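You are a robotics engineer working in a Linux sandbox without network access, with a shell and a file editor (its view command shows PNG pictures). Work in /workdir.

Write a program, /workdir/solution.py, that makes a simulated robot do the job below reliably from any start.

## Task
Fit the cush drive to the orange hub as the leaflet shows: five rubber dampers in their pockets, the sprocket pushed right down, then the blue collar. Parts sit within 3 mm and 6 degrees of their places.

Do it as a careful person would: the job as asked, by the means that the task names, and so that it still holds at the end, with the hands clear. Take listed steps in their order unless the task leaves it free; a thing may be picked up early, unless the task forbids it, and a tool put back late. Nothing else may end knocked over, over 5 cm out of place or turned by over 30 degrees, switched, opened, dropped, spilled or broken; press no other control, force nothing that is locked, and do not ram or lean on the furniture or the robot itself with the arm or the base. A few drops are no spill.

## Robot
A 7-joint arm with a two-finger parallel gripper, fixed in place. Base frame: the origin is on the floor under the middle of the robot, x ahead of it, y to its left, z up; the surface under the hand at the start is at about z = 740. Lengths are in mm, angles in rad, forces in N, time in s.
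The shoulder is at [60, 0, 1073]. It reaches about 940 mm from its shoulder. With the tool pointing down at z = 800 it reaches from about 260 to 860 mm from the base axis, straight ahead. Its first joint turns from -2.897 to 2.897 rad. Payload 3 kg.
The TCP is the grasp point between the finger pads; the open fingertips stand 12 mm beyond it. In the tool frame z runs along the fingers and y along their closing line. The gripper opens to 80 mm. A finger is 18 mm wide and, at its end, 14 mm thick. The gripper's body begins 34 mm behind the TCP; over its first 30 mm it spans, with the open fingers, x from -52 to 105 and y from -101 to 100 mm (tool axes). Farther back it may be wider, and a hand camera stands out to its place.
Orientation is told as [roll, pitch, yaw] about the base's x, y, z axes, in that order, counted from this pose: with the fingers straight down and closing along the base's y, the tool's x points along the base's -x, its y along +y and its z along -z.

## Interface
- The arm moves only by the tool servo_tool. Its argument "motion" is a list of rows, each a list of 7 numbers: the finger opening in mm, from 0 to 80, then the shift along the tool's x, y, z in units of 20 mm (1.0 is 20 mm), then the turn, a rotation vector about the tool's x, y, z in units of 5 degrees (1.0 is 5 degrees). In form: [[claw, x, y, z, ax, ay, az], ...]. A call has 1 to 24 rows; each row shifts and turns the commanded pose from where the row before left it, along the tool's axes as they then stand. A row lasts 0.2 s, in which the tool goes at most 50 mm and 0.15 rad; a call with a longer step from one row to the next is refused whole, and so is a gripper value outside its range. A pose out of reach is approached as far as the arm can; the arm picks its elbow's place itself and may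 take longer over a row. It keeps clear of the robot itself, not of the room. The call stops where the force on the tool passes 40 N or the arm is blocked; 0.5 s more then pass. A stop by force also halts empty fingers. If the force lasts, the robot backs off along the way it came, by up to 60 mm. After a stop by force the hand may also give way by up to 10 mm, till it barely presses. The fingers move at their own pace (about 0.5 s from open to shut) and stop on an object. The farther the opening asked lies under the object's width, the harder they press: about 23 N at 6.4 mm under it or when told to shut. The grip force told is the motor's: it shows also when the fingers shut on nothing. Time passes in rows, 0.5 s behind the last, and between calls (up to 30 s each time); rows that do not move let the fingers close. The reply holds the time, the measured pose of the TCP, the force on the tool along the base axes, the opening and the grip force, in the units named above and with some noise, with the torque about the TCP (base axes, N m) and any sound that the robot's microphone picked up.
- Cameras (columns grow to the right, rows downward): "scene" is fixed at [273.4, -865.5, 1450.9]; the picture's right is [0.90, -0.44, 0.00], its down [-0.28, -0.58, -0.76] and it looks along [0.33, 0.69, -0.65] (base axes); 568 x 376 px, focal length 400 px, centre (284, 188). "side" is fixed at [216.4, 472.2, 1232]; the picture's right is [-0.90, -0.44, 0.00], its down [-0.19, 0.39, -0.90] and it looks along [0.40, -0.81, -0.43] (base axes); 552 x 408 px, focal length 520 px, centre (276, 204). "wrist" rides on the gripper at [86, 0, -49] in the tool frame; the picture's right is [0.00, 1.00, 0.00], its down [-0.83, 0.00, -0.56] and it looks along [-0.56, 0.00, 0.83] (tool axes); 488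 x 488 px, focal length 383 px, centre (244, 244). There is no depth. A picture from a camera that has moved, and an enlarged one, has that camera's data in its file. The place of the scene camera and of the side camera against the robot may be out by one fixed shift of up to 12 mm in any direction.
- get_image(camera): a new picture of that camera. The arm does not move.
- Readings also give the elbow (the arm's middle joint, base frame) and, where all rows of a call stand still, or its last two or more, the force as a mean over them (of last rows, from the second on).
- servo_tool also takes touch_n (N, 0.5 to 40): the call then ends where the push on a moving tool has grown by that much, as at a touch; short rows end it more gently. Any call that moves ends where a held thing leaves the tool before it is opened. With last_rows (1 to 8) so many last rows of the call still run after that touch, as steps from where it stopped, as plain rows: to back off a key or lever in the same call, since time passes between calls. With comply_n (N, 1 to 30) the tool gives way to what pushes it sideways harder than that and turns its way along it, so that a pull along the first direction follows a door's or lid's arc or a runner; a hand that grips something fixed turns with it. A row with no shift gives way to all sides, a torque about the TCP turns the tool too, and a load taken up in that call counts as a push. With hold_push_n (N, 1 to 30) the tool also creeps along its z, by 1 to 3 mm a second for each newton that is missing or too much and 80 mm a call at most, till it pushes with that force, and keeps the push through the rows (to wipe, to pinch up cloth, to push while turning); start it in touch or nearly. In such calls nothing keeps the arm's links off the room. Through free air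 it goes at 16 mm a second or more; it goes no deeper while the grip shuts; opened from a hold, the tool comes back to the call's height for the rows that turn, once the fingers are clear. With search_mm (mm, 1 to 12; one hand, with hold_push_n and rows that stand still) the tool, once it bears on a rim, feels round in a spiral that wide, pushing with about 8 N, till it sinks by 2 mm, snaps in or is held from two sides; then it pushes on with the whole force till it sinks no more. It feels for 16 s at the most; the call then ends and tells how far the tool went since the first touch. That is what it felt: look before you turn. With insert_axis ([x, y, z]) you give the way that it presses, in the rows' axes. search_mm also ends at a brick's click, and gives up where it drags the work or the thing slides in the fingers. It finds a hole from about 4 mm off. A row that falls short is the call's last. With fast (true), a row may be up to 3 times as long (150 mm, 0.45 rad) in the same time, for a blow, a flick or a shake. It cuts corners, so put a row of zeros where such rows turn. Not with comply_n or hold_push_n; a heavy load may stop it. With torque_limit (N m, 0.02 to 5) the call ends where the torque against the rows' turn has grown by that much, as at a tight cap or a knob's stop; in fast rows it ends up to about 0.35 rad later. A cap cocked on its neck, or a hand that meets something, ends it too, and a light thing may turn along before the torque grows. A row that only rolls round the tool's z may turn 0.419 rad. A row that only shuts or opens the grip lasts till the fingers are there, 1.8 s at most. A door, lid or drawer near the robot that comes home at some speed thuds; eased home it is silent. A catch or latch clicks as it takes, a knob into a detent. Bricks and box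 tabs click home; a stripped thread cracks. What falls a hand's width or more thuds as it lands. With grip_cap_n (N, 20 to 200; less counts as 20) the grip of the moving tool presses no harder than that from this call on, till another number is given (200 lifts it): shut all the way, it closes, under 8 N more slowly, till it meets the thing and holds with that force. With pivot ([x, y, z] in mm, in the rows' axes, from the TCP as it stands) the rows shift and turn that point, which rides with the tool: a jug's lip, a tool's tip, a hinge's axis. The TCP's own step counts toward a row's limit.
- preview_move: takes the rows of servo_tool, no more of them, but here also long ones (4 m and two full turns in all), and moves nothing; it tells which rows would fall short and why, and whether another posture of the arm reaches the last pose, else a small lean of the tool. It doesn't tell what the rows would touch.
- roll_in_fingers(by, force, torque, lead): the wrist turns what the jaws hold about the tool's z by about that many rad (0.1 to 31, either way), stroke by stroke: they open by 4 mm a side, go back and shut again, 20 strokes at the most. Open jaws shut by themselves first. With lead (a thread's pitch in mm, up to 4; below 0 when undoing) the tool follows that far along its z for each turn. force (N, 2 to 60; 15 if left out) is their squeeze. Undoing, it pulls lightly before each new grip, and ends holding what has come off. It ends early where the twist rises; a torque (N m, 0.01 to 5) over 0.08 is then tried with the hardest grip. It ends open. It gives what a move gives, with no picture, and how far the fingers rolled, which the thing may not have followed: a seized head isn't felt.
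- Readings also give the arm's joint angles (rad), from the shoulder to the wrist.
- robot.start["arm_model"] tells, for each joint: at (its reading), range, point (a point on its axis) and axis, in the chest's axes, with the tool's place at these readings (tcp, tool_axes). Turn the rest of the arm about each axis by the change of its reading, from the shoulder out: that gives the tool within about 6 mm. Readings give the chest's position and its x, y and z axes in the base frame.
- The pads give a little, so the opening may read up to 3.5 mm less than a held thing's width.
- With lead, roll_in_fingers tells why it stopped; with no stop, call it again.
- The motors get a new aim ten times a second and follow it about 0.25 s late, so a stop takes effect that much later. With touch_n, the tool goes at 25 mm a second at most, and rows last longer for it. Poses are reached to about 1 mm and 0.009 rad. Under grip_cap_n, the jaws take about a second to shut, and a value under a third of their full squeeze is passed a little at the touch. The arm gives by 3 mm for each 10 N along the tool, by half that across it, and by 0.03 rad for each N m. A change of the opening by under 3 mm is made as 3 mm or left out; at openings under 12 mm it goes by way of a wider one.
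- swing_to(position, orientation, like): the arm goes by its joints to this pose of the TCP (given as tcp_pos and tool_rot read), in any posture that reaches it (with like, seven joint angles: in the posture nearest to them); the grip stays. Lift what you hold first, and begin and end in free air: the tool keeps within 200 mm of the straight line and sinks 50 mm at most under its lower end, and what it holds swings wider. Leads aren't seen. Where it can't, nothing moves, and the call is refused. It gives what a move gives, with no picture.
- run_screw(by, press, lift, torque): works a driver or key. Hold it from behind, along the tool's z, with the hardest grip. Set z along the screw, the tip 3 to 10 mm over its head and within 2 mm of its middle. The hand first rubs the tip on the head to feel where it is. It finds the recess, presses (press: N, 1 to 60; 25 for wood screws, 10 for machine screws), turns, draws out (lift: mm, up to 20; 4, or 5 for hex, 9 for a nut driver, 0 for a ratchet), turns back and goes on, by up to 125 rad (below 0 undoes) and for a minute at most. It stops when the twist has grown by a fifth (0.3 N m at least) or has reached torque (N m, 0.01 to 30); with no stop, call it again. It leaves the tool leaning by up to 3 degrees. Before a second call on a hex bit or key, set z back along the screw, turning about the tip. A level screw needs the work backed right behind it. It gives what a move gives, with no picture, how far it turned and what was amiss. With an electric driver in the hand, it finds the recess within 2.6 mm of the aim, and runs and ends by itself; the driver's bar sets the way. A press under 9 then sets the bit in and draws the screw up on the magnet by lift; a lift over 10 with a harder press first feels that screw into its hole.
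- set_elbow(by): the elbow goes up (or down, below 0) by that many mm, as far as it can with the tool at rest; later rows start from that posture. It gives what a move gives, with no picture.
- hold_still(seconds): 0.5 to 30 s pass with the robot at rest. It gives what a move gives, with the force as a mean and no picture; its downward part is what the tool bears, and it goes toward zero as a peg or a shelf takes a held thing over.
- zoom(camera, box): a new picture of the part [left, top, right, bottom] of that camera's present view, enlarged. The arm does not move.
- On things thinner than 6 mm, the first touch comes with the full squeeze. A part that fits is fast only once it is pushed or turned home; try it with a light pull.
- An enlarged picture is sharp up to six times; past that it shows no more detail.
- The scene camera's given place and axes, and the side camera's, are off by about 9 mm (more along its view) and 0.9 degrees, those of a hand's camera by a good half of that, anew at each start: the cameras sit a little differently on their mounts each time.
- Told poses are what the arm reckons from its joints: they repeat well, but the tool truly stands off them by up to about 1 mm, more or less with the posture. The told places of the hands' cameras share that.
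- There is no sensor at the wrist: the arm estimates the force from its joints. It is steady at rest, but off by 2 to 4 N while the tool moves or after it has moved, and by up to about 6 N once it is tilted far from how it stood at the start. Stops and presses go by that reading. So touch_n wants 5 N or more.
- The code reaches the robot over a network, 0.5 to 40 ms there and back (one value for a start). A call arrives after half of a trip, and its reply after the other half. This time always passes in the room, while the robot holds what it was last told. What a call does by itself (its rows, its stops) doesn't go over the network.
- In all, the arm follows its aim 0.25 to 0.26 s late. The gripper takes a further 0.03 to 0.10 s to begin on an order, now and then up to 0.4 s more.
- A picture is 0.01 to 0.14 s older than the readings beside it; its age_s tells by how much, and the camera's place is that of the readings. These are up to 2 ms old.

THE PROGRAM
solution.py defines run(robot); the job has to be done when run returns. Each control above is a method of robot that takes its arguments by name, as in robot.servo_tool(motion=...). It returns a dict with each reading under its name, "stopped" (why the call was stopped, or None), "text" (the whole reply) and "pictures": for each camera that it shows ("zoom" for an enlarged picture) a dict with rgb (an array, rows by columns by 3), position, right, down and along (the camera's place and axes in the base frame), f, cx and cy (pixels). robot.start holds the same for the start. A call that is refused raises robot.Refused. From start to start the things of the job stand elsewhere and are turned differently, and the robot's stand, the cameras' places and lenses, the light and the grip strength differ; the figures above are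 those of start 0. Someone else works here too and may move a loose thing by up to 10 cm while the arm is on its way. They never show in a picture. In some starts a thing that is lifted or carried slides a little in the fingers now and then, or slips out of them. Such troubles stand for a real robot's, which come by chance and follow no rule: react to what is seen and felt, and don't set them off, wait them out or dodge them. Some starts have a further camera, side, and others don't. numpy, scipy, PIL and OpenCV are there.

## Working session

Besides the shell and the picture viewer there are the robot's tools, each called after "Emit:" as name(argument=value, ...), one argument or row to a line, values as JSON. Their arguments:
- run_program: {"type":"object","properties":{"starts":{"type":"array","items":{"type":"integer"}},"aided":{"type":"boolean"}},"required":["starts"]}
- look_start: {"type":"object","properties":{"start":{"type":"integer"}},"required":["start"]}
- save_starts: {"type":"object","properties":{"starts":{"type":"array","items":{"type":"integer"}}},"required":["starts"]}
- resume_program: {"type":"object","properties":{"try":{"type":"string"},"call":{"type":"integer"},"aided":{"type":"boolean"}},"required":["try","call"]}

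Start 0 reads:
t: 0.0
tcp_pos: [453.4, 59.0, 1133.5]
tool_rot: [0.0, -0.002, 0.0]
contact_force: [0.0, 0.0, 0.0]
wrist_torque: [0.0, 0.0, 0.0]
opening: 79.9
gripper_force: 0.1
joint angles: [0.12, -0.503, 0.024, 2.412, 0.012, 1.232, 0.136]
elbow: [-20.0, -7.8, 1390.1]
chest position: [-0.0, -0.0, 1073.0]
chest axes: [[1.0, 0.0, 0.0], [0.0, 1.0, 0.0], [0.0, 0.0, 1.0]]
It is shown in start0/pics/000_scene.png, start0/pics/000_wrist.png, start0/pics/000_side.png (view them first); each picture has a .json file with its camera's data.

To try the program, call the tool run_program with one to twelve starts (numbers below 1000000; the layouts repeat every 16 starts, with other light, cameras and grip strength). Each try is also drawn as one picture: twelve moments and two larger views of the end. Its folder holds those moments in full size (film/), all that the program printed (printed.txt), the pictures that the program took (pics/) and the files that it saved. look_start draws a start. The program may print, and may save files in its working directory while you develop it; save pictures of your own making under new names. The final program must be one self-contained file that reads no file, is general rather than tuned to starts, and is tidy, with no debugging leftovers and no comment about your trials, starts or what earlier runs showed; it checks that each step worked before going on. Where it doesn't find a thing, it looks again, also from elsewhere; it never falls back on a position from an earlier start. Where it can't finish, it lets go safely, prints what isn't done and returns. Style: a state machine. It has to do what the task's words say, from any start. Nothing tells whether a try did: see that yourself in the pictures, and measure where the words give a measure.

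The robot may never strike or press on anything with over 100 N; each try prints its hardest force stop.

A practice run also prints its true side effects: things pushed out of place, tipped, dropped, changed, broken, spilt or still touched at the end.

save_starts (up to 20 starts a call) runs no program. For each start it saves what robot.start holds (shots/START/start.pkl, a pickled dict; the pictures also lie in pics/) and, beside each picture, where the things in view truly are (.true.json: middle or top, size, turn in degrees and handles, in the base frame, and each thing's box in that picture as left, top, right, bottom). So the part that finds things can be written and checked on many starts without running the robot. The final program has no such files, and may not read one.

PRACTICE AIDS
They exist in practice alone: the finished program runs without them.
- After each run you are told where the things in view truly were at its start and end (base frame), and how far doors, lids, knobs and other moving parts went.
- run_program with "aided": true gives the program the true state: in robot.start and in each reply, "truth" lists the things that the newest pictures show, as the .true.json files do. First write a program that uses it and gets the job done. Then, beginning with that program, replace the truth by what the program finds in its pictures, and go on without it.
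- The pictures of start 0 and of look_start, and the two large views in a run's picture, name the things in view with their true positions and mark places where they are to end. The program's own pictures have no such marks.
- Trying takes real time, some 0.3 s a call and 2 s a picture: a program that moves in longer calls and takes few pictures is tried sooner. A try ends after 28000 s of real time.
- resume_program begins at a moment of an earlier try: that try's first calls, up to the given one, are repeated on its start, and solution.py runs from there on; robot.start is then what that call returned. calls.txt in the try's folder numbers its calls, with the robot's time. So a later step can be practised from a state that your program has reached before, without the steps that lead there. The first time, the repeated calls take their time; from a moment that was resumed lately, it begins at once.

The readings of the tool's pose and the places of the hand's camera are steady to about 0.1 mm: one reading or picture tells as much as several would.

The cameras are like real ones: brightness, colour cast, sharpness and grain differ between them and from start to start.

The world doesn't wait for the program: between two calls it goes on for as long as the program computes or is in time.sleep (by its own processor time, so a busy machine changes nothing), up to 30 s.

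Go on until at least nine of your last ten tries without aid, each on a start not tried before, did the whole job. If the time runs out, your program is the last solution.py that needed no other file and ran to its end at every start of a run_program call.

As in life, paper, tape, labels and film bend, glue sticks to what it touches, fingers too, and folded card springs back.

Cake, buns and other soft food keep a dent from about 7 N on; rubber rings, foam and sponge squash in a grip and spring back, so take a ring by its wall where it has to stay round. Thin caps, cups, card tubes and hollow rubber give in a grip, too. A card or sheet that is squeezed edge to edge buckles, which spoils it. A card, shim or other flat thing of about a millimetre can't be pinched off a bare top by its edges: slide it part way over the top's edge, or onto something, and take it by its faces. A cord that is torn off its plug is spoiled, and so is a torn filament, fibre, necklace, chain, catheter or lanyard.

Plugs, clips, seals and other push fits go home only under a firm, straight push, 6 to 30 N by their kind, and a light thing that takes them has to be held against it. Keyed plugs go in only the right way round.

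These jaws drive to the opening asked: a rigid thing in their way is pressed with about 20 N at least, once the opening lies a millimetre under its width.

```bash
cd /workdir; ls -laR . | head -50; cat start0/pics/*.json; nproc; python3 -V
```

```text
.:
total 16
drwxr-xr-x  4 agent agent 4096 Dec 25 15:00 .
drwxr-xr-x 22 root  root  4096 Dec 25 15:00 ..
drwxr-xr-x  2 agent agent 4096 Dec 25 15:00 pics
drwxr-xr-x  3 agent agent 4096 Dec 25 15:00 start0

./pics:
total 8
drwxr-xr-x 2 agent agent 4096 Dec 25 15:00 .
drwxr-xr-x 4 agent agent 4096 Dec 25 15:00 ..

./start0:
total 12
drwxr-xr-x 3 agent agent 4096 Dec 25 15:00 .
drwxr-xr-x 4 agent agent 4096 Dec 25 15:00 ..
drwxr-xr-x 2 agent agent 4096 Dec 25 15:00 pics

./start0/pics:
total 920
drwxr-xr-x 2 agent agent   4096 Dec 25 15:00 .
drwxr-xr-x 3 agent agent   4096 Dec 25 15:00 ..
-rw-r--r-- 1 agent agent    196 Jan  1  1970 000_scene.json
-rw-r--r-- 1 agent agent 312851 Jan  1  1970 000_scene.png
-rw-r--r-- 1 agent agent    196 Jan  1  1970 000_side.json
-rw-r--r-- 1 agent agent 330735 Jan  1  1970 000_side.png
-rw-r--r-- 1 agent agent    192 Jan  1  1970 000_wrist.json
-rw-r--r-- 1 agent agent 270669 Jan  1  1970 000_wrist.png
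{"position": [273.4, -865.5, 1450.9], "right": [0.8996, -0.4368, 0.0], "down": [-0.2828, -0.5825, -0.762], "along": [0.3328, 0.6855, -0.6476], "f": 400.2, "cx": 284.0, "cy": 188.0, "age_s": 0.022}{"position": [216.4, 472.2, 1232.0], "right": [-0.8978, -0.4403, 0.0], "down": [-0.1899, 0.3872, -0.9022], "along": [0.3973, -0.8101, -0.4312], "f": 520.1, "cx": 276.0, "cy": 204.0, "age_s": 0.04}{"position": [368.4, 58.5, 1182.6], "right": [0.0005, 1.0, -0.0005], "down": [0.8265, -0.0002, 0.563], "along": [0.563, -0.0007, -0.8265], "f": 383.2, "cx": 244.0, "cy": 244.0, "age_s": 0.041}2
Python 3.13.15
```

View /workdir/start0/pics/000_scene.png

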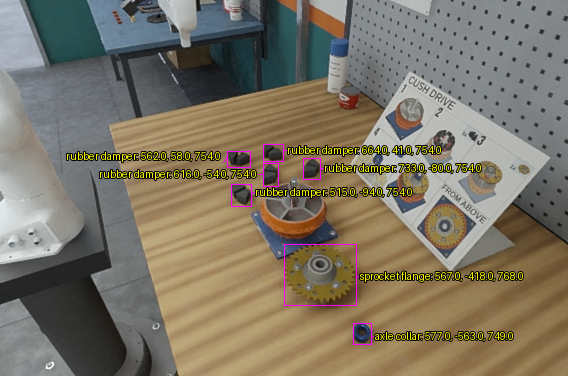

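View /workdir/start0/pics/000_wrist.png

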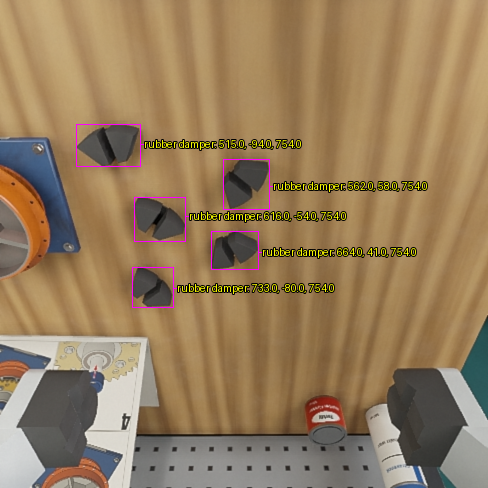

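View /workdir/start0/pics/000_side.png

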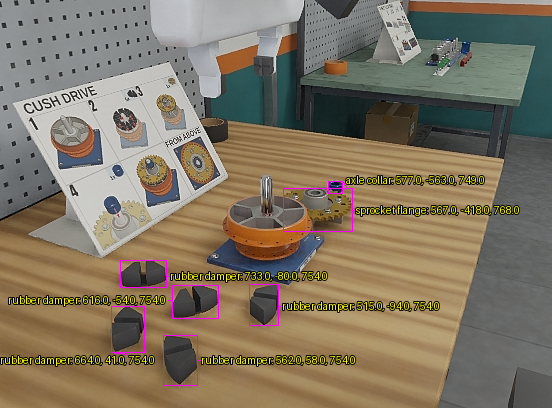

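Emit:
save_starts(
  starts=[0,1,2,3,4,5,6,7,8,9,10,11,12,13,14,15],
)

```text
shots/0: start.pkl, pics/000_scene.true.json, pics/000_wrist.true.json, pics/000_side.true.json
shots/1: start.pkl, pics/000_scene.true.json, pics/000_wrist.true.json, pics/000_side.true.json
shots/2: start.pkl, pics/000_scene.true.json, pics/000_wrist.true.json, pics/000_side.true.json
shots/3: start.pkl, pics/000_scene.true.json, pics/000_wrist.true.json, pics/000_side.true.json
shots/4: start.pkl, pics/000_scene.true.json, pics/000_wrist.true.json, pics/000_side.true.json
shots/5: start.pkl, pics/000_scene.true.json, pics/000_wrist.true.json, pics/000_side.true.json
shots/6: start.pkl, pics/000_scene.true.json, pics/000_wrist.true.json, pics/000_side.true.json
shots/7: start.pkl, pics/000_scene.true.json, pics/000_wrist.true.json, pics/000_side.true.json
shots/8: start.pkl, pics/000_scene.true.json, pics/000_wrist.true.json, pics/000_side.true.json
shots/9: start.pkl, pics/000_scene.true.json, pics/000_wrist.true.json, pics/000_side.true.json
shots/10: start.pkl, pics/000_scene.true.json, pics/000_wrist.true.json, pics/000_side.true.json
shots/11: start.pkl, pics/000_scene.true.json, pics/000_wrist.true.json, pics/000_side.true.json
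shots/12: start.pkl, pics/000_scene.true.json, pics/000_wrist.true.json, pics/000_side.true.json
shots/13: start.pkl, pics/000_scene.true.json, pics/000_wrist.true.json, pics/000_side.true.json
shots/14: start.pkl, pics/000_scene.true.json, pics/000_wrist.true.json, pics/000_side.true.json
shots/15: start.pkl, pics/000_scene.true.json, pics/000_wrist.true.json, pics/000_side.true.json
```

Emit:
look_start(
  start=1,
)

```text
t: 0.0
tcp_pos: [444.6, 305.0, 1103.2]
tool_rot: [0.0, 0.0, 0.0]
contact_force: [0.0, 0.0, 0.0]
wrist_torque: [0.0, 0.0, 0.0]
opening: 80.0
gripper_force: 0.0
joint angles: [0.661, -0.194, 0.009, 2.203, 0.002, 1.131, 0.668]
elbow: [75.9, 13.0, 1398.9]
chest position: [0.1, -0.2, 1073.0]
chest axes: [[1.0, 0.0, 0.0], [0.0, 1.0, 0.0], [0.0, 0.0, 1.0]]
pictures: runs/002_start1/pics/000_scene.png, runs/002_start1/pics/000_wrist.png, runs/002_start1/pics/000_side.png
```

```bash
cd /workdir; cat shots/0/pics/000_scene.true.json; echo; cat shots/0/pics/000_wrist.true.json; echo; ls shots/*/pics; python3 -c "
import pickle
d=pickle.load(open('shots/0/start.pkl','rb'))
for k,v in d.items():
    if k!='pictures': print(k,v)
for k,v in d['pictures'].items(): print(k,{a:(b if a!='rgb' else b.shape) for a,b in v.items()})
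"
```

```text
{"time_s": 0.0, "things": [{"name": "rubber damper", "centre": [515.0, -94.0, 754.0], "size": [38.0, 71.0, 28.0], "yaw": -168.0, "tilt": 0, "foot_top_z": [740.0, 768.0], "box": [231, 184, 251, 206]}, {"name": "rubber damper", "centre": [616.0, -54.0, 754.0], "size": [38.0, 71.0, 28.0], "yaw": 144.0, "tilt": 0, "foot_top_z": [740.0, 768.0], "box": [263, 163, 278, 186]}, {"name": "rubber damper", "centre": [562.0, 58.0, 754.0], "size": [38.0, 71.0, 28.0], "yaw": 48.0, "tilt": 0, "foot_top_z": [740.0, 768.0], "box": [227, 151, 250, 167]}, {"name": "rubber damper", "centre": [664.0, 41.0, 754.0], "size": [38.0, 71.0, 28.0], "yaw": 25.0, "tilt": 0, "foot_top_z": [740.0, 768.0], "box": [263, 144, 283, 161]}, {"name": "rubber damper", "centre": [733.0, -80.0, 754.0], "size": [38.0, 71.0, 28.0], "yaw": 129.0, "tilt": 0, "foot_top_z": [740.0, 768.0], "box": [303, 158, 320, 179]}, {"name": "sprocket flange", "centre": [567.0, -418.0, 768.0], "size": [146.0, 146.0, 56.0], "yaw": -165.0, "tilt": 0, "foot_top_z": [740.0, 796.0], "box": [284, 244, 356, 305]}, {"name": "axle collar", "centre": [577.0, -563.0, 749.0], "size": [32.0, 32.0, 18.0], "yaw": -63.0, "tilt": 0, "foot_top_z": [740.0, 758.0], "box": [353, 323, 371, 344]}]}
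{"time_s": 0.0, "things": [{"name": "rubber damper", "centre": [515.0, -94.0, 754.0], "size": [38.0, 71.0, 28.0], "yaw": -168.0, "tilt": 0, "foot_top_z": [740.0, 768.0], "box": [76, 124, 140, 166]}, {"name": "rubber damper", "centre": [616.0, -54.0, 754.0], "size": [38.0, 71.0, 28.0], "yaw": 144.0, "tilt": 0, "foot_top_z": [740.0, 768.0], "box": [134, 197, 185, 241]}, {"name": "rubber damper", "centre": [562.0, 58.0, 754.0], "size": [38.0, 71.0, 28.0], "yaw": 48.0, "tilt": 0, "foot_top_z": [740.0, 768.0], "box": [223, 159, 269, 209]}, {"name": "rubber damper", "centre": [664.0, 41.0, 754.0], "size": [38.0, 71.0, 28.0], "yaw": 25.0, "tilt": 0, "foot_top_z": [740.0, 768.0], "box": [211, 231, 258, 269]}, {"name": "rubber damper", "centre": [733.0, -80.0, 754.0], "size": [38.0, 71.0, 28.0], "yaw": 129.0, "tilt": 0, "foot_top_z": [740.0, 768.0], "box": [132, 267, 173, 307]}, {"name": "sprocket flange", "centre": [567.0, -418.0, 768.0], "size": [146.0, 146.0, 56.0], "yaw": -165.0, "tilt": 0, "foot_top_z": [740.0, 796.0]}, {"name": "axle collar", "centre": [577.0, -563.0, 749.0], "size": [32.0, 32.0, 18.0], "yaw": -63.0, "tilt": 0, "foot_top_z": [740.0, 758.0]}]}
shots/0/pics:
000_scene.json
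000_scene.png
000_scene.true.json
000_side.json
000_side.png
000_side.true.json
000_wrist.json
000_wrist.png
000_wrist.true.json

shots/1/pics:
000_scene.json
000_scene.png
000_scene.true.json
000_side.json
000_side.png
000_side.true.json
000_wrist.json
000_wrist.png
000_wrist.true.json

shots/10/pics:
000_scene.json
000_scene.png
000_scene.true.json
000_side.json
000_side.png
000_side.true.json
000_wrist.json
000_wrist.png
000_wrist.true.json

shots/11/pics:
000_scene.json
000_scene.png
000_scene.true.json
000_side.json
000_side.png
000_side.true.json
000_wrist.json
000_wrist.png
000_wrist.true.json

shots/12/pics:
000_scene.json
000_scene.png
000_scene.true.json
000_side.json
000_side.png
000_side.true.json
000_wrist.json
000_wrist.png
000_wrist.true.json

shots/13/pics:
000_scene.json
000_scene.png
000_scene.true.json
000_side.json
000_side.png
000_side.true.json
000_wrist.json
000_wrist.png
000_wrist.true.json

shots/14/pics:
000_scene.json
000_scene.png
000_scene.true.json
000_side.json
000_side.png
000_side.true.json
000_wrist.json
000_wrist.png
000_wrist.true.json

shots/15/pics:
000_scene.json
000_scene.png
000_scene.true.json
000_side.json
000_side.png
000_side.true.json
000_wrist.json
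000_wrist.png
000_wrist.true.json

shots/2/pics:
000_scene.json
000_scene.png
000_scene.true.json
000_side.json
000_side.png
000_side.true.json
000_wrist.json
000_wrist.png
000_wrist.true.json

shots/3/pics:
000_scene.json
000_scene.png
000_scene.true.json
000_side.json
000_side.png
000_side.true.json
000_wrist.json
000_wrist.png
000_wrist.true.json

shots/4/pics:
000_scene.json
000_scene.png
000_scene.true.json
000_side.json
000_side.png
000_side.true.json
000_wrist.json
000_wrist.png
000_wrist.true.json

shots/5/pics:
000_scene.json
000_scene.png
000_scene.true.json
000_side.json
000_side.png
000_side.true.json
000_wrist.json
000_wrist.png
000_wrist.true.json

shots/6/pics:
000_scene.json
000_scene.png
000_scene.true.json
000_side.json
000_side.png
000_side.true.json
000_wrist.json
000_wrist.png
000_wrist.true.json

shots/7/pics:
000_scene.json
000_scene.png
000_scene.true.json
000_side.json
000_side.png
000_side.true.json
000_wrist.json
000_wrist.png
000_wrist.true.json

shots/8/pics:
000_scene.json
000_scene.png
000_scene.true.json
000_side.json
000_side.png
000_side.true.json
000_wrist.json
000_wrist.png
000_wrist.true.json

shots/9/pics:
000_scene.json
000_scene.png
000_scene.true.json
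000_side.json
000_side.png
000_side.true.json
000_wrist.json
000_wrist.png
000_wrist.true.json
stopped None
text t: 0.0
tcp_pos: [453.4, 59.0, 1133.5]
tool_rot: [0.0, -0.002, 0.0]
contact_force: [0.0, 0.0, 0.0]
wrist_torque: [0.0, 0.0, 0.0]
opening: 79.9
gripper_force: 0.1
joint angles: [0.12, -0.503, 0.024, 2.412, 0.012, 1.232, 0.136]
elbow: [-20.0, -7.8, 1390.1]
chest position: [-0.0, -0.0, 1073.0]
chest axes: [[1.0, 0.0, 0.0], [0.0, 1.0, 0.0], [0.0, 0.0, 1.0]]
t 0.0
tcp_pos [453.4, 59.0, 1133.5]
tool_rot [0.0, -0.002, 0.0]
contact_force [0.0, 0.0, 0.0]
wrist_torque [0.0, 0.0, 0.0]
opening 79.9
gripper_force 0.1
joint angles [0.12, -0.503, 0.024, 2.412, 0.012, 1.232, 0.136]
elbow [-20.0, -7.8, 1390.1]
chest position [-0.0, -0.0, 1073.0]
chest axes [[1.0, 0.0, 0.0], [0.0, 1.0, 0.0], [0.0, 0.0, 1.0]]
arm_model {'at': [0.12008, -0.50318, 0.02461, 2.41117, 0.01309, 1.23255, 0.13683], 'range': [[-2.86234, 2.86234], [-1.72788, 1.72788], [-2.86234, 2.86234], [0.10472, 3.03687], [-2.86234, 2.86234], [-0.57596, 3.12414], [-3.64774, 2.07694]], 'point': [[60.0, 0.0, 0.0], [60.0, 0.0, 0.0], [-91.3, -18.3, 276.8], [-19.8, -7.6, 316.6], [366.0, 46.9, 267.4], [366.0, 46.9, 267.4], [453.3, 59.0, 160.5]], 'axis': [[0.0, 0.0, 1.0], [-0.1198, 0.9928, 0.0], [-0.4788, -0.0578, 0.876], [-0.1412, 0.9899, -0.0119], [0.9348, 0.1294, -0.3309], [-0.1369, 0.9906, 0.0004], [0.0009, 0.0005, -1.0]], 'slides': [False, False, False, False, False, False, False], 'tcp': [453.4, 59.0, 60.5], 'tool_axes': [[-1.0, -0.0006, -0.0009], [-0.0006, 1.0, 0.0005], [0.0009, 0.0005, -1.0]]}
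scene {'position': array([ 273.4, -865.5, 1450.9]), 'right': array([ 0.8996, -0.4368,  0.    ]), 'down': array([-0.2828, -0.5825, -0.762 ]), 'along': array([ 0.3328,  0.6855, -0.6476]), 'f': 400.2, 'cx': 284.0, 'cy': 188.0, 'age_s': 0.022, 'rgb': (376, 568, 3)}
wrist {'position': array([ 368.4,   58.5, 1182.6]), 'right': array([ 5.e-04,  1.e+00, -5.e-04]), 'down': array([ 8.265e-01, -2.000e-04,  5.630e-01]), 'along': array([ 5.630e-01, -7.000e-04, -8.265e-01]), 'f': 383.2, 'cx': 244.0, 'cy': 244.0, 'age_s': 0.041, 'rgb': (488, 488, 3)}
side {'position': array([ 216.4,  472.2, 1232. ]), 'right': array([-0.8978, -0.4403,  0.    ]), 'down': array([-0.1899,  0.3872, -0.9022]), 'along': array([ 0.3973, -0.8101, -0.4312]), 'f': 520.1, 'cx': 276.0, 'cy': 204.0, 'age_s': 0.04, 'rgb': (408, 552, 3)}
```

View /workdir/runs/002_start1/pics/000_scene.png

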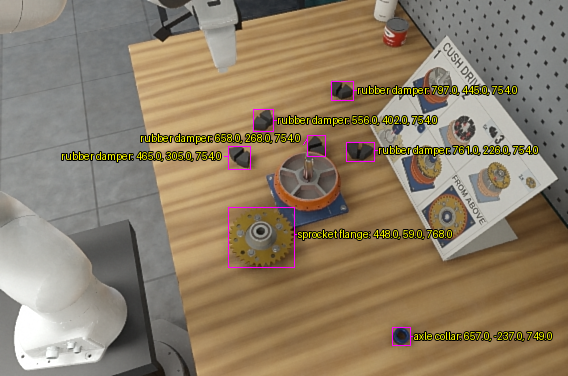

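```bash
cd /workdir; mkdir -p my; python3 -c "
import pickle, numpy as np, json
from PIL import Image, ImageDraw
for cam,(w,h) in dict(scene=(568,376),wrist=(488,488),side=(552,408)).items():
    S=Image.new('RGB',(w*4,h*4))
    for i in range(16):
        d=pickle.load(open(f'shots/{i}/start.pkl','rb'))
        if cam in d['pictures']:
            im=Image.fromarray(d['pictures'][cam]['rgb']); ImageDraw.Draw(im).text((5,5),str(i),fill=(255,0,0))
            S.paste(im,((i%4)*w,(i//4)*h))
    S.save(f'my/sheet_{cam}.png')
for i in range(16):
    d=pickle.load(open(f'shots/{i}/start.pkl','rb'))
    print(i,d['tcp_pos'],d['tool_rot'],d['joint angles'],d['chest position'],{k:(v['rgb'].shape[:2],v['f'],v['position'].tolist()) for k,v in d['pictures'].items()})
    th={}
    for c in ['scene','wrist','side']:
        for t in json.load(open(f'shots/{i}/pics/000_{c}.true.json'))['things']:
            th[tuple(t['centre'])]=t
    print('   ',[(t['name'][:4],t['centre'],t['yaw']) for t in th.values()], set((t['name'],tuple(t['size'])) for t in th.values()))
"
```

```text
0 [453.4, 59.0, 1133.5] [0.0, -0.002, 0.0] [0.12, -0.503, 0.024, 2.412, 0.012, 1.232, 0.136] [-0.0, -0.0, 1073.0] {'scene': ((376, 568), 400.2, [273.4, -865.5, 1450.9]), 'wrist': ((488, 488), 383.2, [368.4, 58.5, 1182.6]), 'side': ((408, 552), 520.1, [216.4, 472.2, 1232.0])}
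    [('rubb', [515.0, -94.0, 754.0], -168.0), ('rubb', [616.0, -54.0, 754.0], 144.0), ('rubb', [562.0, 58.0, 754.0], 48.0), ('rubb', [664.0, 41.0, 754.0], 25.0), ('rubb', [733.0, -80.0, 754.0], 129.0), ('spro', [567.0, -418.0, 768.0], -165.0), ('axle', [577.0, -563.0, 749.0], -63.0)] {('axle collar', (32.0, 32.0, 18.0)), ('rubber damper', (38.0, 71.0, 28.0)), ('sprocket flange', (146.0, 146.0, 56.0))}
1 [444.6, 305.0, 1103.2] [0.0, 0.0, 0.0] [0.661, -0.194, 0.009, 2.203, 0.002, 1.131, 0.668] [0.1, -0.2, 1073.0] {'scene': ((376, 568), 464.1, [350.9, -422.3, 1734.3]), 'wrist': ((488, 488), 383.2, [358.7, 304.1, 1152.6]), 'side': ((408, 552), 508.9, [322.4, 1006.6, 1219.2])}
    [('rubb', [465.0, 305.0, 754.0], -150.0), ('rubb', [658.0, 268.0, 754.0], 1.0), ('rubb', [556.0, 402.0, 754.0], 123.0), ('rubb', [797.0, 445.0, 754.0], 39.0), ('rubb', [761.0, 226.0, 754.0], 59.0), ('spro', [448.0, 59.0, 768.0], 137.0), ('axle', [657.0, -237.0, 749.0], -155.0)] {('axle collar', (32.0, 32.0, 18.0)), ('rubber damper', (38.0, 71.0, 28.0)), ('sprocket flange', (146.0, 146.0, 56.0))}
2 [380.3, 151.5, 1159.4] [-0.002, -0.002, -0.002] [0.384, -0.654, 0.047, 2.456, 0.028, 1.339, 0.417] [-0.1, -0.1, 1072.9] {'scene': ((376, 568), 385.2, [32.0, 728.7, 1667.8]), 'wrist': ((488, 488), 383.2, [295.8, 152.0, 1208.7]), 'side': ((408, 552), 457.2, [400.9, -534.0, 1146.9])}
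    [('rubb', [364.0, 442.0, 754.0], -32.0), ('rubb', [475.0, 518.0, 754.0], -117.0), ('rubb', [246.0, 549.0, 754.0], 81.0), ('rubb', [384.0, 642.0, 754.0], 59.0), ('rubb', [491.0, 650.0, 754.0], -167.0), ('spro', [648.0, 234.0, 768.0], 35.0), ('axle', [816.0, 128.0, 749.0], 97.0)] {('axle collar', (32.0, 32.0, 18.0)), ('rubber damper', (38.0, 71.0, 28.0)), ('sprocket flange', (146.0, 146.0, 56.0))}
3 [539.5, -45.9, 1129.2] [0.0, 0.0, -0.001] [-0.077, -0.237, -0.016, 2.182, -0.003, 1.197, -0.093] [0.1, 0.0, 1073.0] {'scene': ((376, 568), 462.6, [258.9, -656.2, 1534.8]), 'wrist': ((488, 488), 383.2, [454.4, -44.9, 1178.5]), 'side': ((408, 552), 560.5, [505.5, -1223.2, 1414.7])}
    [('rubb', [497.0, -75.0, 754.0], 108.0), ('rubb', [717.0, -144.0, 754.0], -165.0), ('rubb', [519.0, 44.0, 754.0], 125.0), ('rubb', [618.0, 95.0, 754.0], 14.0), ('rubb', [710.0, 5.0, 754.0], 167.0), ('spro', [440.0, -264.0, 768.0], -119.0), ('axle', [662.0, -335.0, 749.0], -118.0)] {('axle collar', (32.0, 32.0, 18.0)), ('rubber damper', (38.0, 71.0, 28.0)), ('sprocket flange', (146.0, 146.0, 56.0))}
4 [453.2, 81.8, 1091.5] [0.0, 0.0, 0.0] [0.182, -0.464, 0.023, 2.489, 0.012, 1.117, 0.195] [-0.0, -0.2, 1073.1] {'scene': ((376, 568), 419.4, [323.0, -839.1, 1548.7]), 'wrist': ((488, 488), 383.2, [368.2, 80.7, 1140.9]), 'side': ((408, 552), 560.5, [96.1, 828.4, 1329.5])}
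    [('rubb', [461.0, -99.0, 754.0], 88.0), ('rubb', [692.0, -189.0, 754.0], 179.0), ('rubb', [441.0, 34.0, 754.0], -45.0), ('rubb', [541.0, 16.0, 754.0], 1.0), ('rubb', [639.0, 36.0, 754.0], 103.0), ('spro', [592.0, -389.0, 768.0], 113.0), ('axle', [545.0, -550.0, 749.0], 95.0)] {('axle collar', (32.0, 32.0, 18.0)), ('rubber damper', (38.0, 71.0, 28.0)), ('sprocket flange', (146.0, 146.0, 56.0))}
5 [448.9, -14.7, 1111.4] [0.0, 0.002, 0.0] [0.0, -0.518, -0.033, 2.48, -0.017, 1.183, -0.023] [0.1, -0.1, 1073.1] {'scene': ((376, 568), 485.1, [-178.5, 484.8, 1573.1]), 'wrist': ((488, 488), 383.2, [364.5, -14.8, 1161.2]), 'side': ((408, 552), 560.5, [782.1, -704.0, 1459.5])}
    [('rubb', [399.0, 239.0, 754.0], -148.0), ('rubb', [408.0, 461.0, 754.0], -123.0), ('rubb', [324.0, 434.0, 754.0], 48.0), ('rubb', [279.0, 571.0, 754.0], -97.0), ('rubb', [573.0, 532.0, 754.0], 68.0), ('spro', [684.0, 307.0, 768.0], 59.0), ('axle', [583.0, 137.0, 749.0], 123.0)] {('axle collar', (32.0, 32.0, 18.0)), ('rubber damper', (38.0, 71.0, 28.0)), ('sprocket flange', (146.0, 146.0, 56.0))}
6 [388.8, -272.4, 1136.2] [0.0, 0.002, 0.005] [-0.241, -0.445, -0.391, 2.321, -0.175, 1.243, -0.546] [-0.1, 0.1, 1073.0] {'scene': ((376, 568), 516.5, [-76.9, 1095.4, 1885.9]), 'wrist': ((488, 488), 383.2, [304.3, -272.8, 1185.8]), 'side': ((408, 552), 466.4, [256.5, 673.7, 1279.4])}
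    [('rubb', [446.0, -28.0, 754.0], 13.0), ('rubb', [593.0, 53.0, 754.0], 104.0), ('rubb', [413.0, 75.0, 754.0], 47.0), ('rubb', [561.0, 223.0, 754.0], -174.0), ('rubb', [732.0, 63.0, 754.0], 162.0), ('spro', [682.0, -289.0, 768.0], 39.0), ('axle', [528.0, -358.0, 749.0], -94.0)] {('axle collar', (32.0, 32.0, 18.0)), ('rubber damper', (38.0, 71.0, 28.0)), ('sprocket flange', (146.0, 146.0, 56.0))}
7 [374.0, -142.8, 1169.9] [-0.002, 0.0, 0.0] [-0.356, -0.686, -0.054, 2.449, -0.035, 1.377, -0.391] [-0.0, -0.0, 1073.0] {'scene': ((376, 568), 469.6, [496.1, 477.7, 1585.0]), 'wrist': ((488, 488), 383.2, [288.2, -141.4, 1219.4]), 'side': ((408, 552), 518.2, [63.2, 560.0, 1202.8])}
    [('rubb', [511.0, -42.0, 754.0], -93.0), ('rubb', [624.0, -41.0, 754.0], 67.0), ('rubb', [462.0, 65.0, 754.0], 60.0), ('rubb', [554.0, 67.0, 754.0], 25.0), ('rubb', [685.0, 90.0, 754.0], 169.0), ('spro', [645.0, -362.0, 768.0], -15.0), ('axle', [468.0, -455.0, 749.0], -142.0)] {('axle collar', (32.0, 32.0, 18.0)), ('rubber damper', (38.0, 71.0, 28.0)), ('sprocket flange', (146.0, 146.0, 56.0))}
8 [91.4, 379.2, 1076.7] [0.0, 0.0, 0.0] [1.311, -0.531, 0.164, 2.573, 0.093, 1.094, 1.41] [0.0, -0.1, 1073.0] {'scene': ((376, 568), 516.5, [1033.1, -973.8, 1896.9]), 'wrist': ((488, 488), 383.2, [5.2, 377.9, 1126.0]), 'side': ((408, 552), 560.5, [-248.7, 675.1, 1209.1])}
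    [('rubb', [560.0, 341.0, 754.0], -131.0), ('rubb', [572.0, 445.0, 754.0], -167.0), ('rubb', [384.0, 449.0, 754.0], -140.0), ('rubb', [492.0, 674.0, 754.0], 47.0), ('rubb', [592.0, 603.0, 754.0], -147.0), ('spro', [622.0, 191.0, 768.0], 152.0), ('axle', [784.0, 82.0, 749.0], 22.0)] {('axle collar', (32.0, 32.0, 18.0)), ('rubber damper', (38.0, 71.0, 28.0)), ('sprocket flange', (146.0, 146.0, 56.0))}
9 [356.7, 127.2, 1173.3] [0.0, 0.0, 0.0] [0.293, -0.761, 0.082, 2.485, 0.058, 1.415, 0.344] [0.0, -0.1, 1072.9] {'scene': ((376, 568), 467.5, [-118.1, 378.0, 1497.5]), 'wrist': ((488, 488), 383.2, [272.1, 127.4, 1222.6]), 'side': ((408, 552), 504.1, [695.2, -511.9, 1309.8])}
    [('rubb', [439.0, 295.0, 754.0], -101.0), ('rubb', [649.0, 438.0, 754.0], -114.0), ('rubb', [341.0, 393.0, 754.0], 80.0), ('rubb', [457.0, 561.0, 754.0], 42.0), ('rubb', [512.0, 458.0, 754.0], -168.0), ('spro', [743.0, 159.0, 768.0], 99.0), ('axle', [556.0, 175.0, 749.0], -4.0)] {('axle collar', (32.0, 32.0, 18.0)), ('rubber damper', (38.0, 71.0, 28.0)), ('sprocket flange', (146.0, 146.0, 56.0))}
10 [-164.6, 456.6, 1141.1] [0.0, 0.0, 0.0] [1.923, -0.161, 0.098, 2.07, 0.017, 1.23, 2.014] [0.2, 0.1, 1072.8] {'scene': ((376, 568), 346.9, [838.8, 351.7, 1653.6]), 'wrist': ((488, 488), 383.2, [-250.1, 457.1, 1190.6]), 'side': ((408, 552), 560.5, [1295.7, -106.7, 1376.9])}
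    [('rubb', [127.0, 464.0, 754.0], 44.0), ('rubb', [211.0, 706.0, 754.0], 158.0), ('rubb', [109.0, 372.0, 754.0], 45.0), ('rubb', [-11.0, 520.0, 754.0], 88.0), ('rubb', [33.0, 680.0, 754.0], -91.0), ('spro', [324.0, 394.0, 768.0], 17.0), ('axle', [633.0, 652.0, 749.0], -98.0)] {('axle collar', (32.0, 32.0, 18.0)), ('rubber damper', (38.0, 71.0, 28.0)), ('sprocket flange', (146.0, 146.0, 56.0))}
11 [271.2, 475.7, 1171.0] [0.0, 0.0, 0.001] [1.148, -0.133, 0.005, 1.963, 0.0, 1.309, 1.152] [-0.1, 0.1, 1073.0] {'scene': ((376, 568), 487.4, [388.8, -465.3, 1425.6]), 'wrist': ((488, 488), 383.2, [185.9, 474.7, 1220.2]), 'side': ((408, 552), 456.3, [-69.7, 823.1, 1169.9])}
    [('rubb', [547.0, 253.0, 754.0], -53.0), ('rubb', [574.0, 461.0, 754.0], -153.0), ('rubb', [447.0, 464.0, 754.0], -13.0), ('rubb', [442.0, 623.0, 754.0], 32.0), ('rubb', [654.0, 491.0, 754.0], -135.0), ('spro', [785.0, 254.0, 768.0], -166.0), ('axle', [927.0, 32.0, 749.0], 115.0)] {('axle collar', (32.0, 32.0, 18.0)), ('rubber damper', (38.0, 71.0, 28.0)), ('sprocket flange', (146.0, 146.0, 56.0))}
12 [361.7, 226.7, 1109.9] [0.0, 0.0, -0.002] [0.667, -0.559, -0.019, 2.515, -0.01, 1.185, 0.656] [0.0, 0.1, 1072.8] {'scene': ((376, 568), 465.0, [304.8, -656.1, 1432.7]), 'wrist': ((488, 488), 383.2, [276.8, 226.9, 1159.2]), 'side': ((408, 552), 505.2, [99.8, 679.3, 1259.0])}
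    [('rubb', [516.0, 133.0, 754.0], -74.0), ('rubb', [763.0, 124.0, 754.0], -98.0), ('rubb', [524.0, 275.0, 754.0], 100.0), ('rubb', [603.0, 236.0, 754.0], -6.0), ('rubb', [764.0, 341.0, 754.0], -28.0), ('spro', [652.0, -71.0, 768.0], -77.0), ('axle', [749.0, -265.0, 749.0], 25.0)] {('axle collar', (32.0, 32.0, 18.0)), ('rubber damper', (38.0, 71.0, 28.0)), ('sprocket flange', (146.0, 146.0, 56.0))}
13 [135.8, 498.2, 1177.7] [0.0, 0.0, 0.0] [1.325, -0.183, 0.087, 2.002, 0.017, 1.323, 1.407] [0.1, -0.0, 1073.0] {'scene': ((376, 568), 370.9, [730.5, -341.2, 1539.4]), 'wrist': ((488, 488), 383.2, [50.5, 499.1, 1227.0]), 'side': ((408, 552), 560.5, [-336.6, 492.8, 1303.6])}
    [('rubb', [425.0, 351.0, 754.0], -137.0), ('rubb', [541.0, 337.0, 754.0], 160.0), ('rubb', [345.0, 418.0, 754.0], 1.0), ('rubb', [478.0, 555.0, 754.0], -6.0), ('rubb', [624.0, 528.0, 754.0], -134.0), ('spro', [778.0, 201.0, 768.0], 130.0), ('axle', [670.0, 61.0, 749.0], -130.0)] {('axle collar', (32.0, 32.0, 18.0)), ('rubber damper', (38.0, 71.0, 28.0)), ('sprocket flange', (146.0, 146.0, 56.0))}
14 [330.1, 452.6, 1109.0] [0.0, 0.0, 0.0] [1.03, -0.089, 0.002, 2.073, 0.0, 1.157, 1.033] [-0.2, 0.0, 1073.1] {'scene': ((376, 568), 516.5, [-221.4, 560.3, 1384.0]), 'wrist': ((488, 488), 383.2, [244.5, 453.2, 1158.3]), 'side': ((408, 552), 501.9, [553.1, -461.1, 1266.3])}
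    [('rubb', [441.0, 357.0, 754.0], -126.0), ('rubb', [503.0, 527.0, 754.0], 17.0), ('rubb', [363.0, 531.0, 754.0], -130.0), ('rubb', [422.0, 645.0, 754.0], 49.0), ('rubb', [537.0, 708.0, 754.0], -52.0), ('spro', [756.0, 362.0, 768.0], 23.0), ('axle', [706.0, 140.0, 749.0], -155.0)] {('axle collar', (32.0, 32.0, 18.0)), ('rubber damper', (38.0, 71.0, 28.0)), ('sprocket flange', (146.0, 146.0, 56.0))}
15 [400.0, 151.7, 1097.8] [0.0, 0.0, 0.0] [0.384, -0.567, 0.033, 2.553, 0.019, 1.157, 0.403] [0.0, 0.1, 1073.1] {'scene': ((376, 568), 470.5, [1074.0, -280.9, 1547.1]), 'wrist': ((488, 488), 383.2, [315.5, 152.3, 1147.3]), 'side': ((408, 552), 499.3, [-270.1, 369.4, 1185.1])}
    [('rubb', [457.0, 246.0, 754.0], 148.0), ('rubb', [397.0, 333.0, 754.0], -121.0), ('rubb', [335.0, 407.0, 754.0], 11.0), ('rubb', [405.0, 481.0, 754.0], -123.0), ('rubb', [544.0, 498.0, 754.0], -77.0), ('spro', [578.0, 119.0, 768.0], -9.0), ('axle', [716.0, -9.0, 749.0], 50.0)] {('axle collar', (32.0, 32.0, 18.0)), ('rubber damper', (38.0, 71.0, 28.0)), ('sprocket flange', (146.0, 146.0, 56.0))}
```

View /workdir/my/sheet_scene.png

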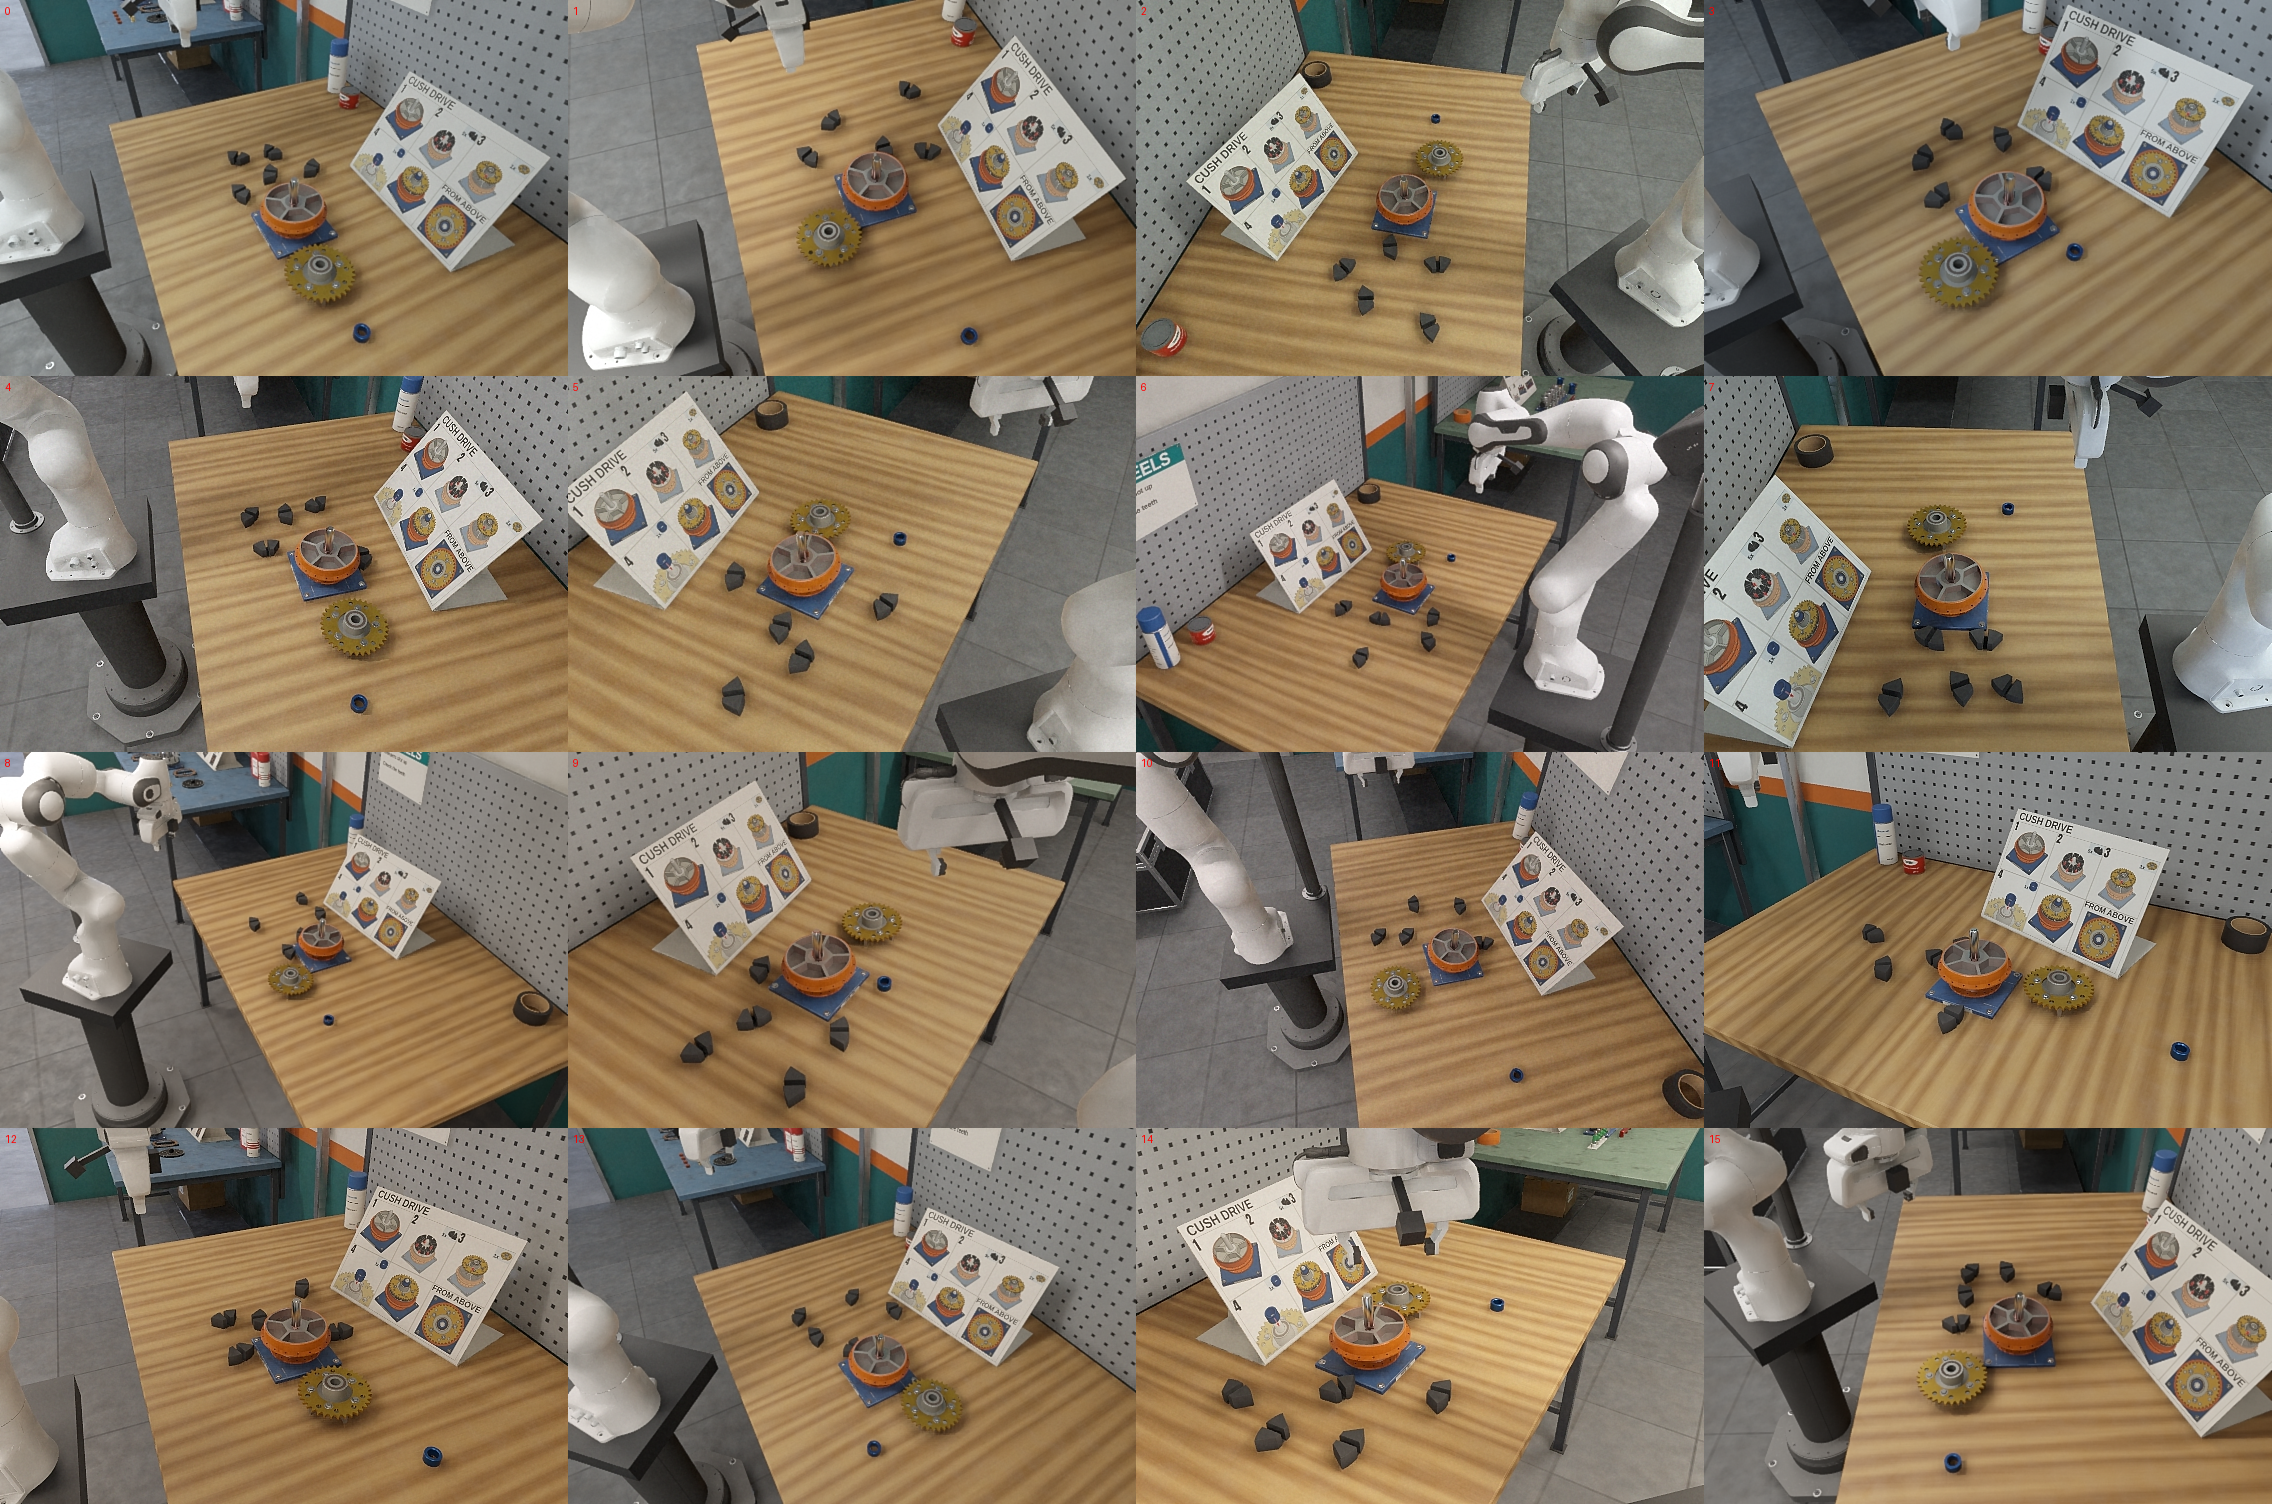

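```bash
cd /workdir; cat > solution.py <<'EOF'
import numpy as np, pickle
from scipy.spatial.transform import Rotation as Rot
R0=np.diag([-1.,1,-1])
def rot(rpy): return Rot.from_euler('xyz',rpy).as_matrix()@R0
def run(robot):
    s=robot.start
    robot.zoom(camera='side',box=[10,55,240,265])
    robot.zoom(camera='side',box=[10,70,130,170])
    robot.zoom(camera='side',box=[90,70,210,170])
    robot.zoom(camera='side',box=[50,150,180,260])
    robot.zoom(camera='side',box=[190,165,370,290])
    robot.zoom(camera='side',box=[270,170,370,240])
    robot.zoom(camera='side',box=[100,250,290,390])
    def go(p,rpy):
        r=robot.swing_to(position=list(p),orientation=list(rpy))
        print(r['text'])
        return robot.get_image(camera='wrist')
    go([640,-260,1000],[0,-0.35,-0.1])
    robot.zoom(camera='wrist',box=[80,100,400,420])
    go([560,-240,950],[0,0.3,0])
    go([560,-240,900],[0,0,0])
    go([560,-420,900],[0,0,0])
    go([616,-54,850],[0,0,0])
    go([577,-563,830],[0,0,0])
EOF
```

```text
(no output)
```

Emit:
run_program(
  starts=[0],
  aided=true,
)

```text
start 0: the program ran to its end; ended at 10 s after 20 calls; force stops 0; side effects: none; picture: runs/003_start0/film.png
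truly, at the start (base frame, mm): rubber damper middle [515.0, -94.0, 754.0], turned -168.0 degrees; rubber damper middle [616.0, -54.0, 754.0], turned 144.0 degrees; rubber damper middle [562.0, 58.0, 754.0], turned 48.0 degrees; rubber damper middle [664.0, 41.0, 754.0], turned 25.0 degrees; rubber damper middle [733.0, -80.0, 754.0], turned 129.0 degrees; sprocket flange middle [567.0, -418.0, 768.0], turned -165.0 degrees; axle collar middle [577.0, -563.0, 749.0], turned -63.0 degrees
truly, at the end (base frame, mm): rubber damper middle [515.0, -94.0, 754.0], turned -168.0 degrees; rubber damper middle [616.0, -54.0, 754.0], turned 144.0 degrees; rubber damper middle [562.0, 58.0, 754.0], turned 48.0 degrees; rubber damper middle [664.0, 41.0, 754.0], turned 25.0 degrees; rubber damper middle [733.0, -80.0, 754.0], turned 129.0 degrees; sprocket flange middle [567.0, -418.0, 768.0], turned -165.0 degrees; axle collar middle [577.0, -563.0, 749.0], turned -63.0 degrees; leaflet middle [938.0, -316.0, 873.0], turned -92.0 degrees
t: 2.0
tcp_pos: [640.0, -260.0, 999.7]
tool_rot: [0.005, -0.349, -0.102]
contact_force: [1.6, 0.7, 0.6]
wrist_torque: [-0.02, 0.18, -0.1]
opening: 79.9
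gripper_force: 0.1
joint angles: [-0.276, 0.215, -0.157, 2.093, 0.298, 0.525, -0.559]
elbow: [197.9, -53.1, 1364.2]
chest position: [-0.0, -0.0, 1073.0]
chest axes: [[1.0, -0.0002, 0.0], [0.0002, 1.0, 0.0], [0.0, 0.0, 1.0]]
t: 3.6
tcp_pos: [559.5, -239.5, 950.1]
tool_rot: [-0.002, 0.3, -0.002]
contact_force: [-0.6, -0.6, -0.5]
wrist_torque: [0.26, -0.08, -0.31]
opening: 79.9
gripper_force: 0.0
joint angles: [-0.34, 0.309, -0.077, 1.943, -0.106, 1.169, -0.358]
elbow: [221.9, -64.2, 1349.0]
chest position: [-0.0, -0.0, 1073.0]
chest axes: [[1.0, 0.0, 0.0], [0.0, 1.0, 0.0], [0.0, 0.0, 1.0]]
t: 5.0
tcp_pos: [560.1, -240.2, 900.3]
tool_rot: [0.002, 0.002, -0.002]
contact_force: [2.2, 1.3, -0.2]
wrist_torque: [-0.09, 0.19, -0.07]
opening: 79.9
gripper_force: 0.1
joint angles: [-0.394, 0.269, -0.054, 2.199, 0.023, 0.675, -0.463]
elbow: [208.9, -67.0, 1355.9]
chest position: [-0.1, -0.0, 1073.0]
chest axes: [[1.0, 0.0, 0.0001], [0.0, 1.0, 0.0], [-0.0001, 0.0, 1.0]]
t: 6.3
tcp_pos: [560.2, -420.2, 899.7]
tool_rot: [0.004, 0.004, -0.002]
contact_force: [0.3, 1.0, 0.2]
wrist_torque: [-0.01, 0.02, -0.13]
opening: 79.9
gripper_force: 0.1
joint angles: [-0.712, 0.517, 0.014, 1.799, -0.009, 0.831, -0.693]
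elbow: [232.9, -148.0, 1307.2]
chest position: [-0.0, -0.1, 1073.0]
chest axes: [[1.0, -0.0002, 0.0], [0.0002, 1.0, 0.0], [0.0, 0.0, 1.0]]
t: 8.0
tcp_pos: [615.4, -53.6, 850.2]
tool_rot: [-0.002, 0.002, 0.0]
contact_force: [1.2, -0.7, -0.5]
wrist_torque: [0.1, 0.1, -0.06]
opening: 79.9
gripper_force: 0.0
joint angles: [-0.134, 0.38, 0.037, 2.192, -0.028, 0.571, -0.075]
elbow: [252.0, -23.0, 1335.9]
chest position: [-0.0, -0.0, 1073.0]
chest axes: [[1.0, 0.0002, 0.0], [-0.0002, 1.0, 0.0], [0.0, 0.0, 1.0]]
t: 10.4
tcp_pos: [576.9, -563.1, 830.4]
tool_rot: [0.0, 0.0, -0.003]
contact_force: [0.7, 0.3, -1.1]
wrist_torque: [-0.06, 0.03, -0.13]
opening: 79.9
gripper_force: 0.1
joint angles: [-0.808, 0.99, -0.031, 1.159, 0.031, 0.993, -0.838]
elbow: [272.0, -225.9, 1177.0]
chest position: [-0.0, -0.1, 1073.0]
chest axes: [[1.0, -0.0003, 0.0], [0.0003, 1.0, 0.0], [0.0, 0.0, 1.0]]
```

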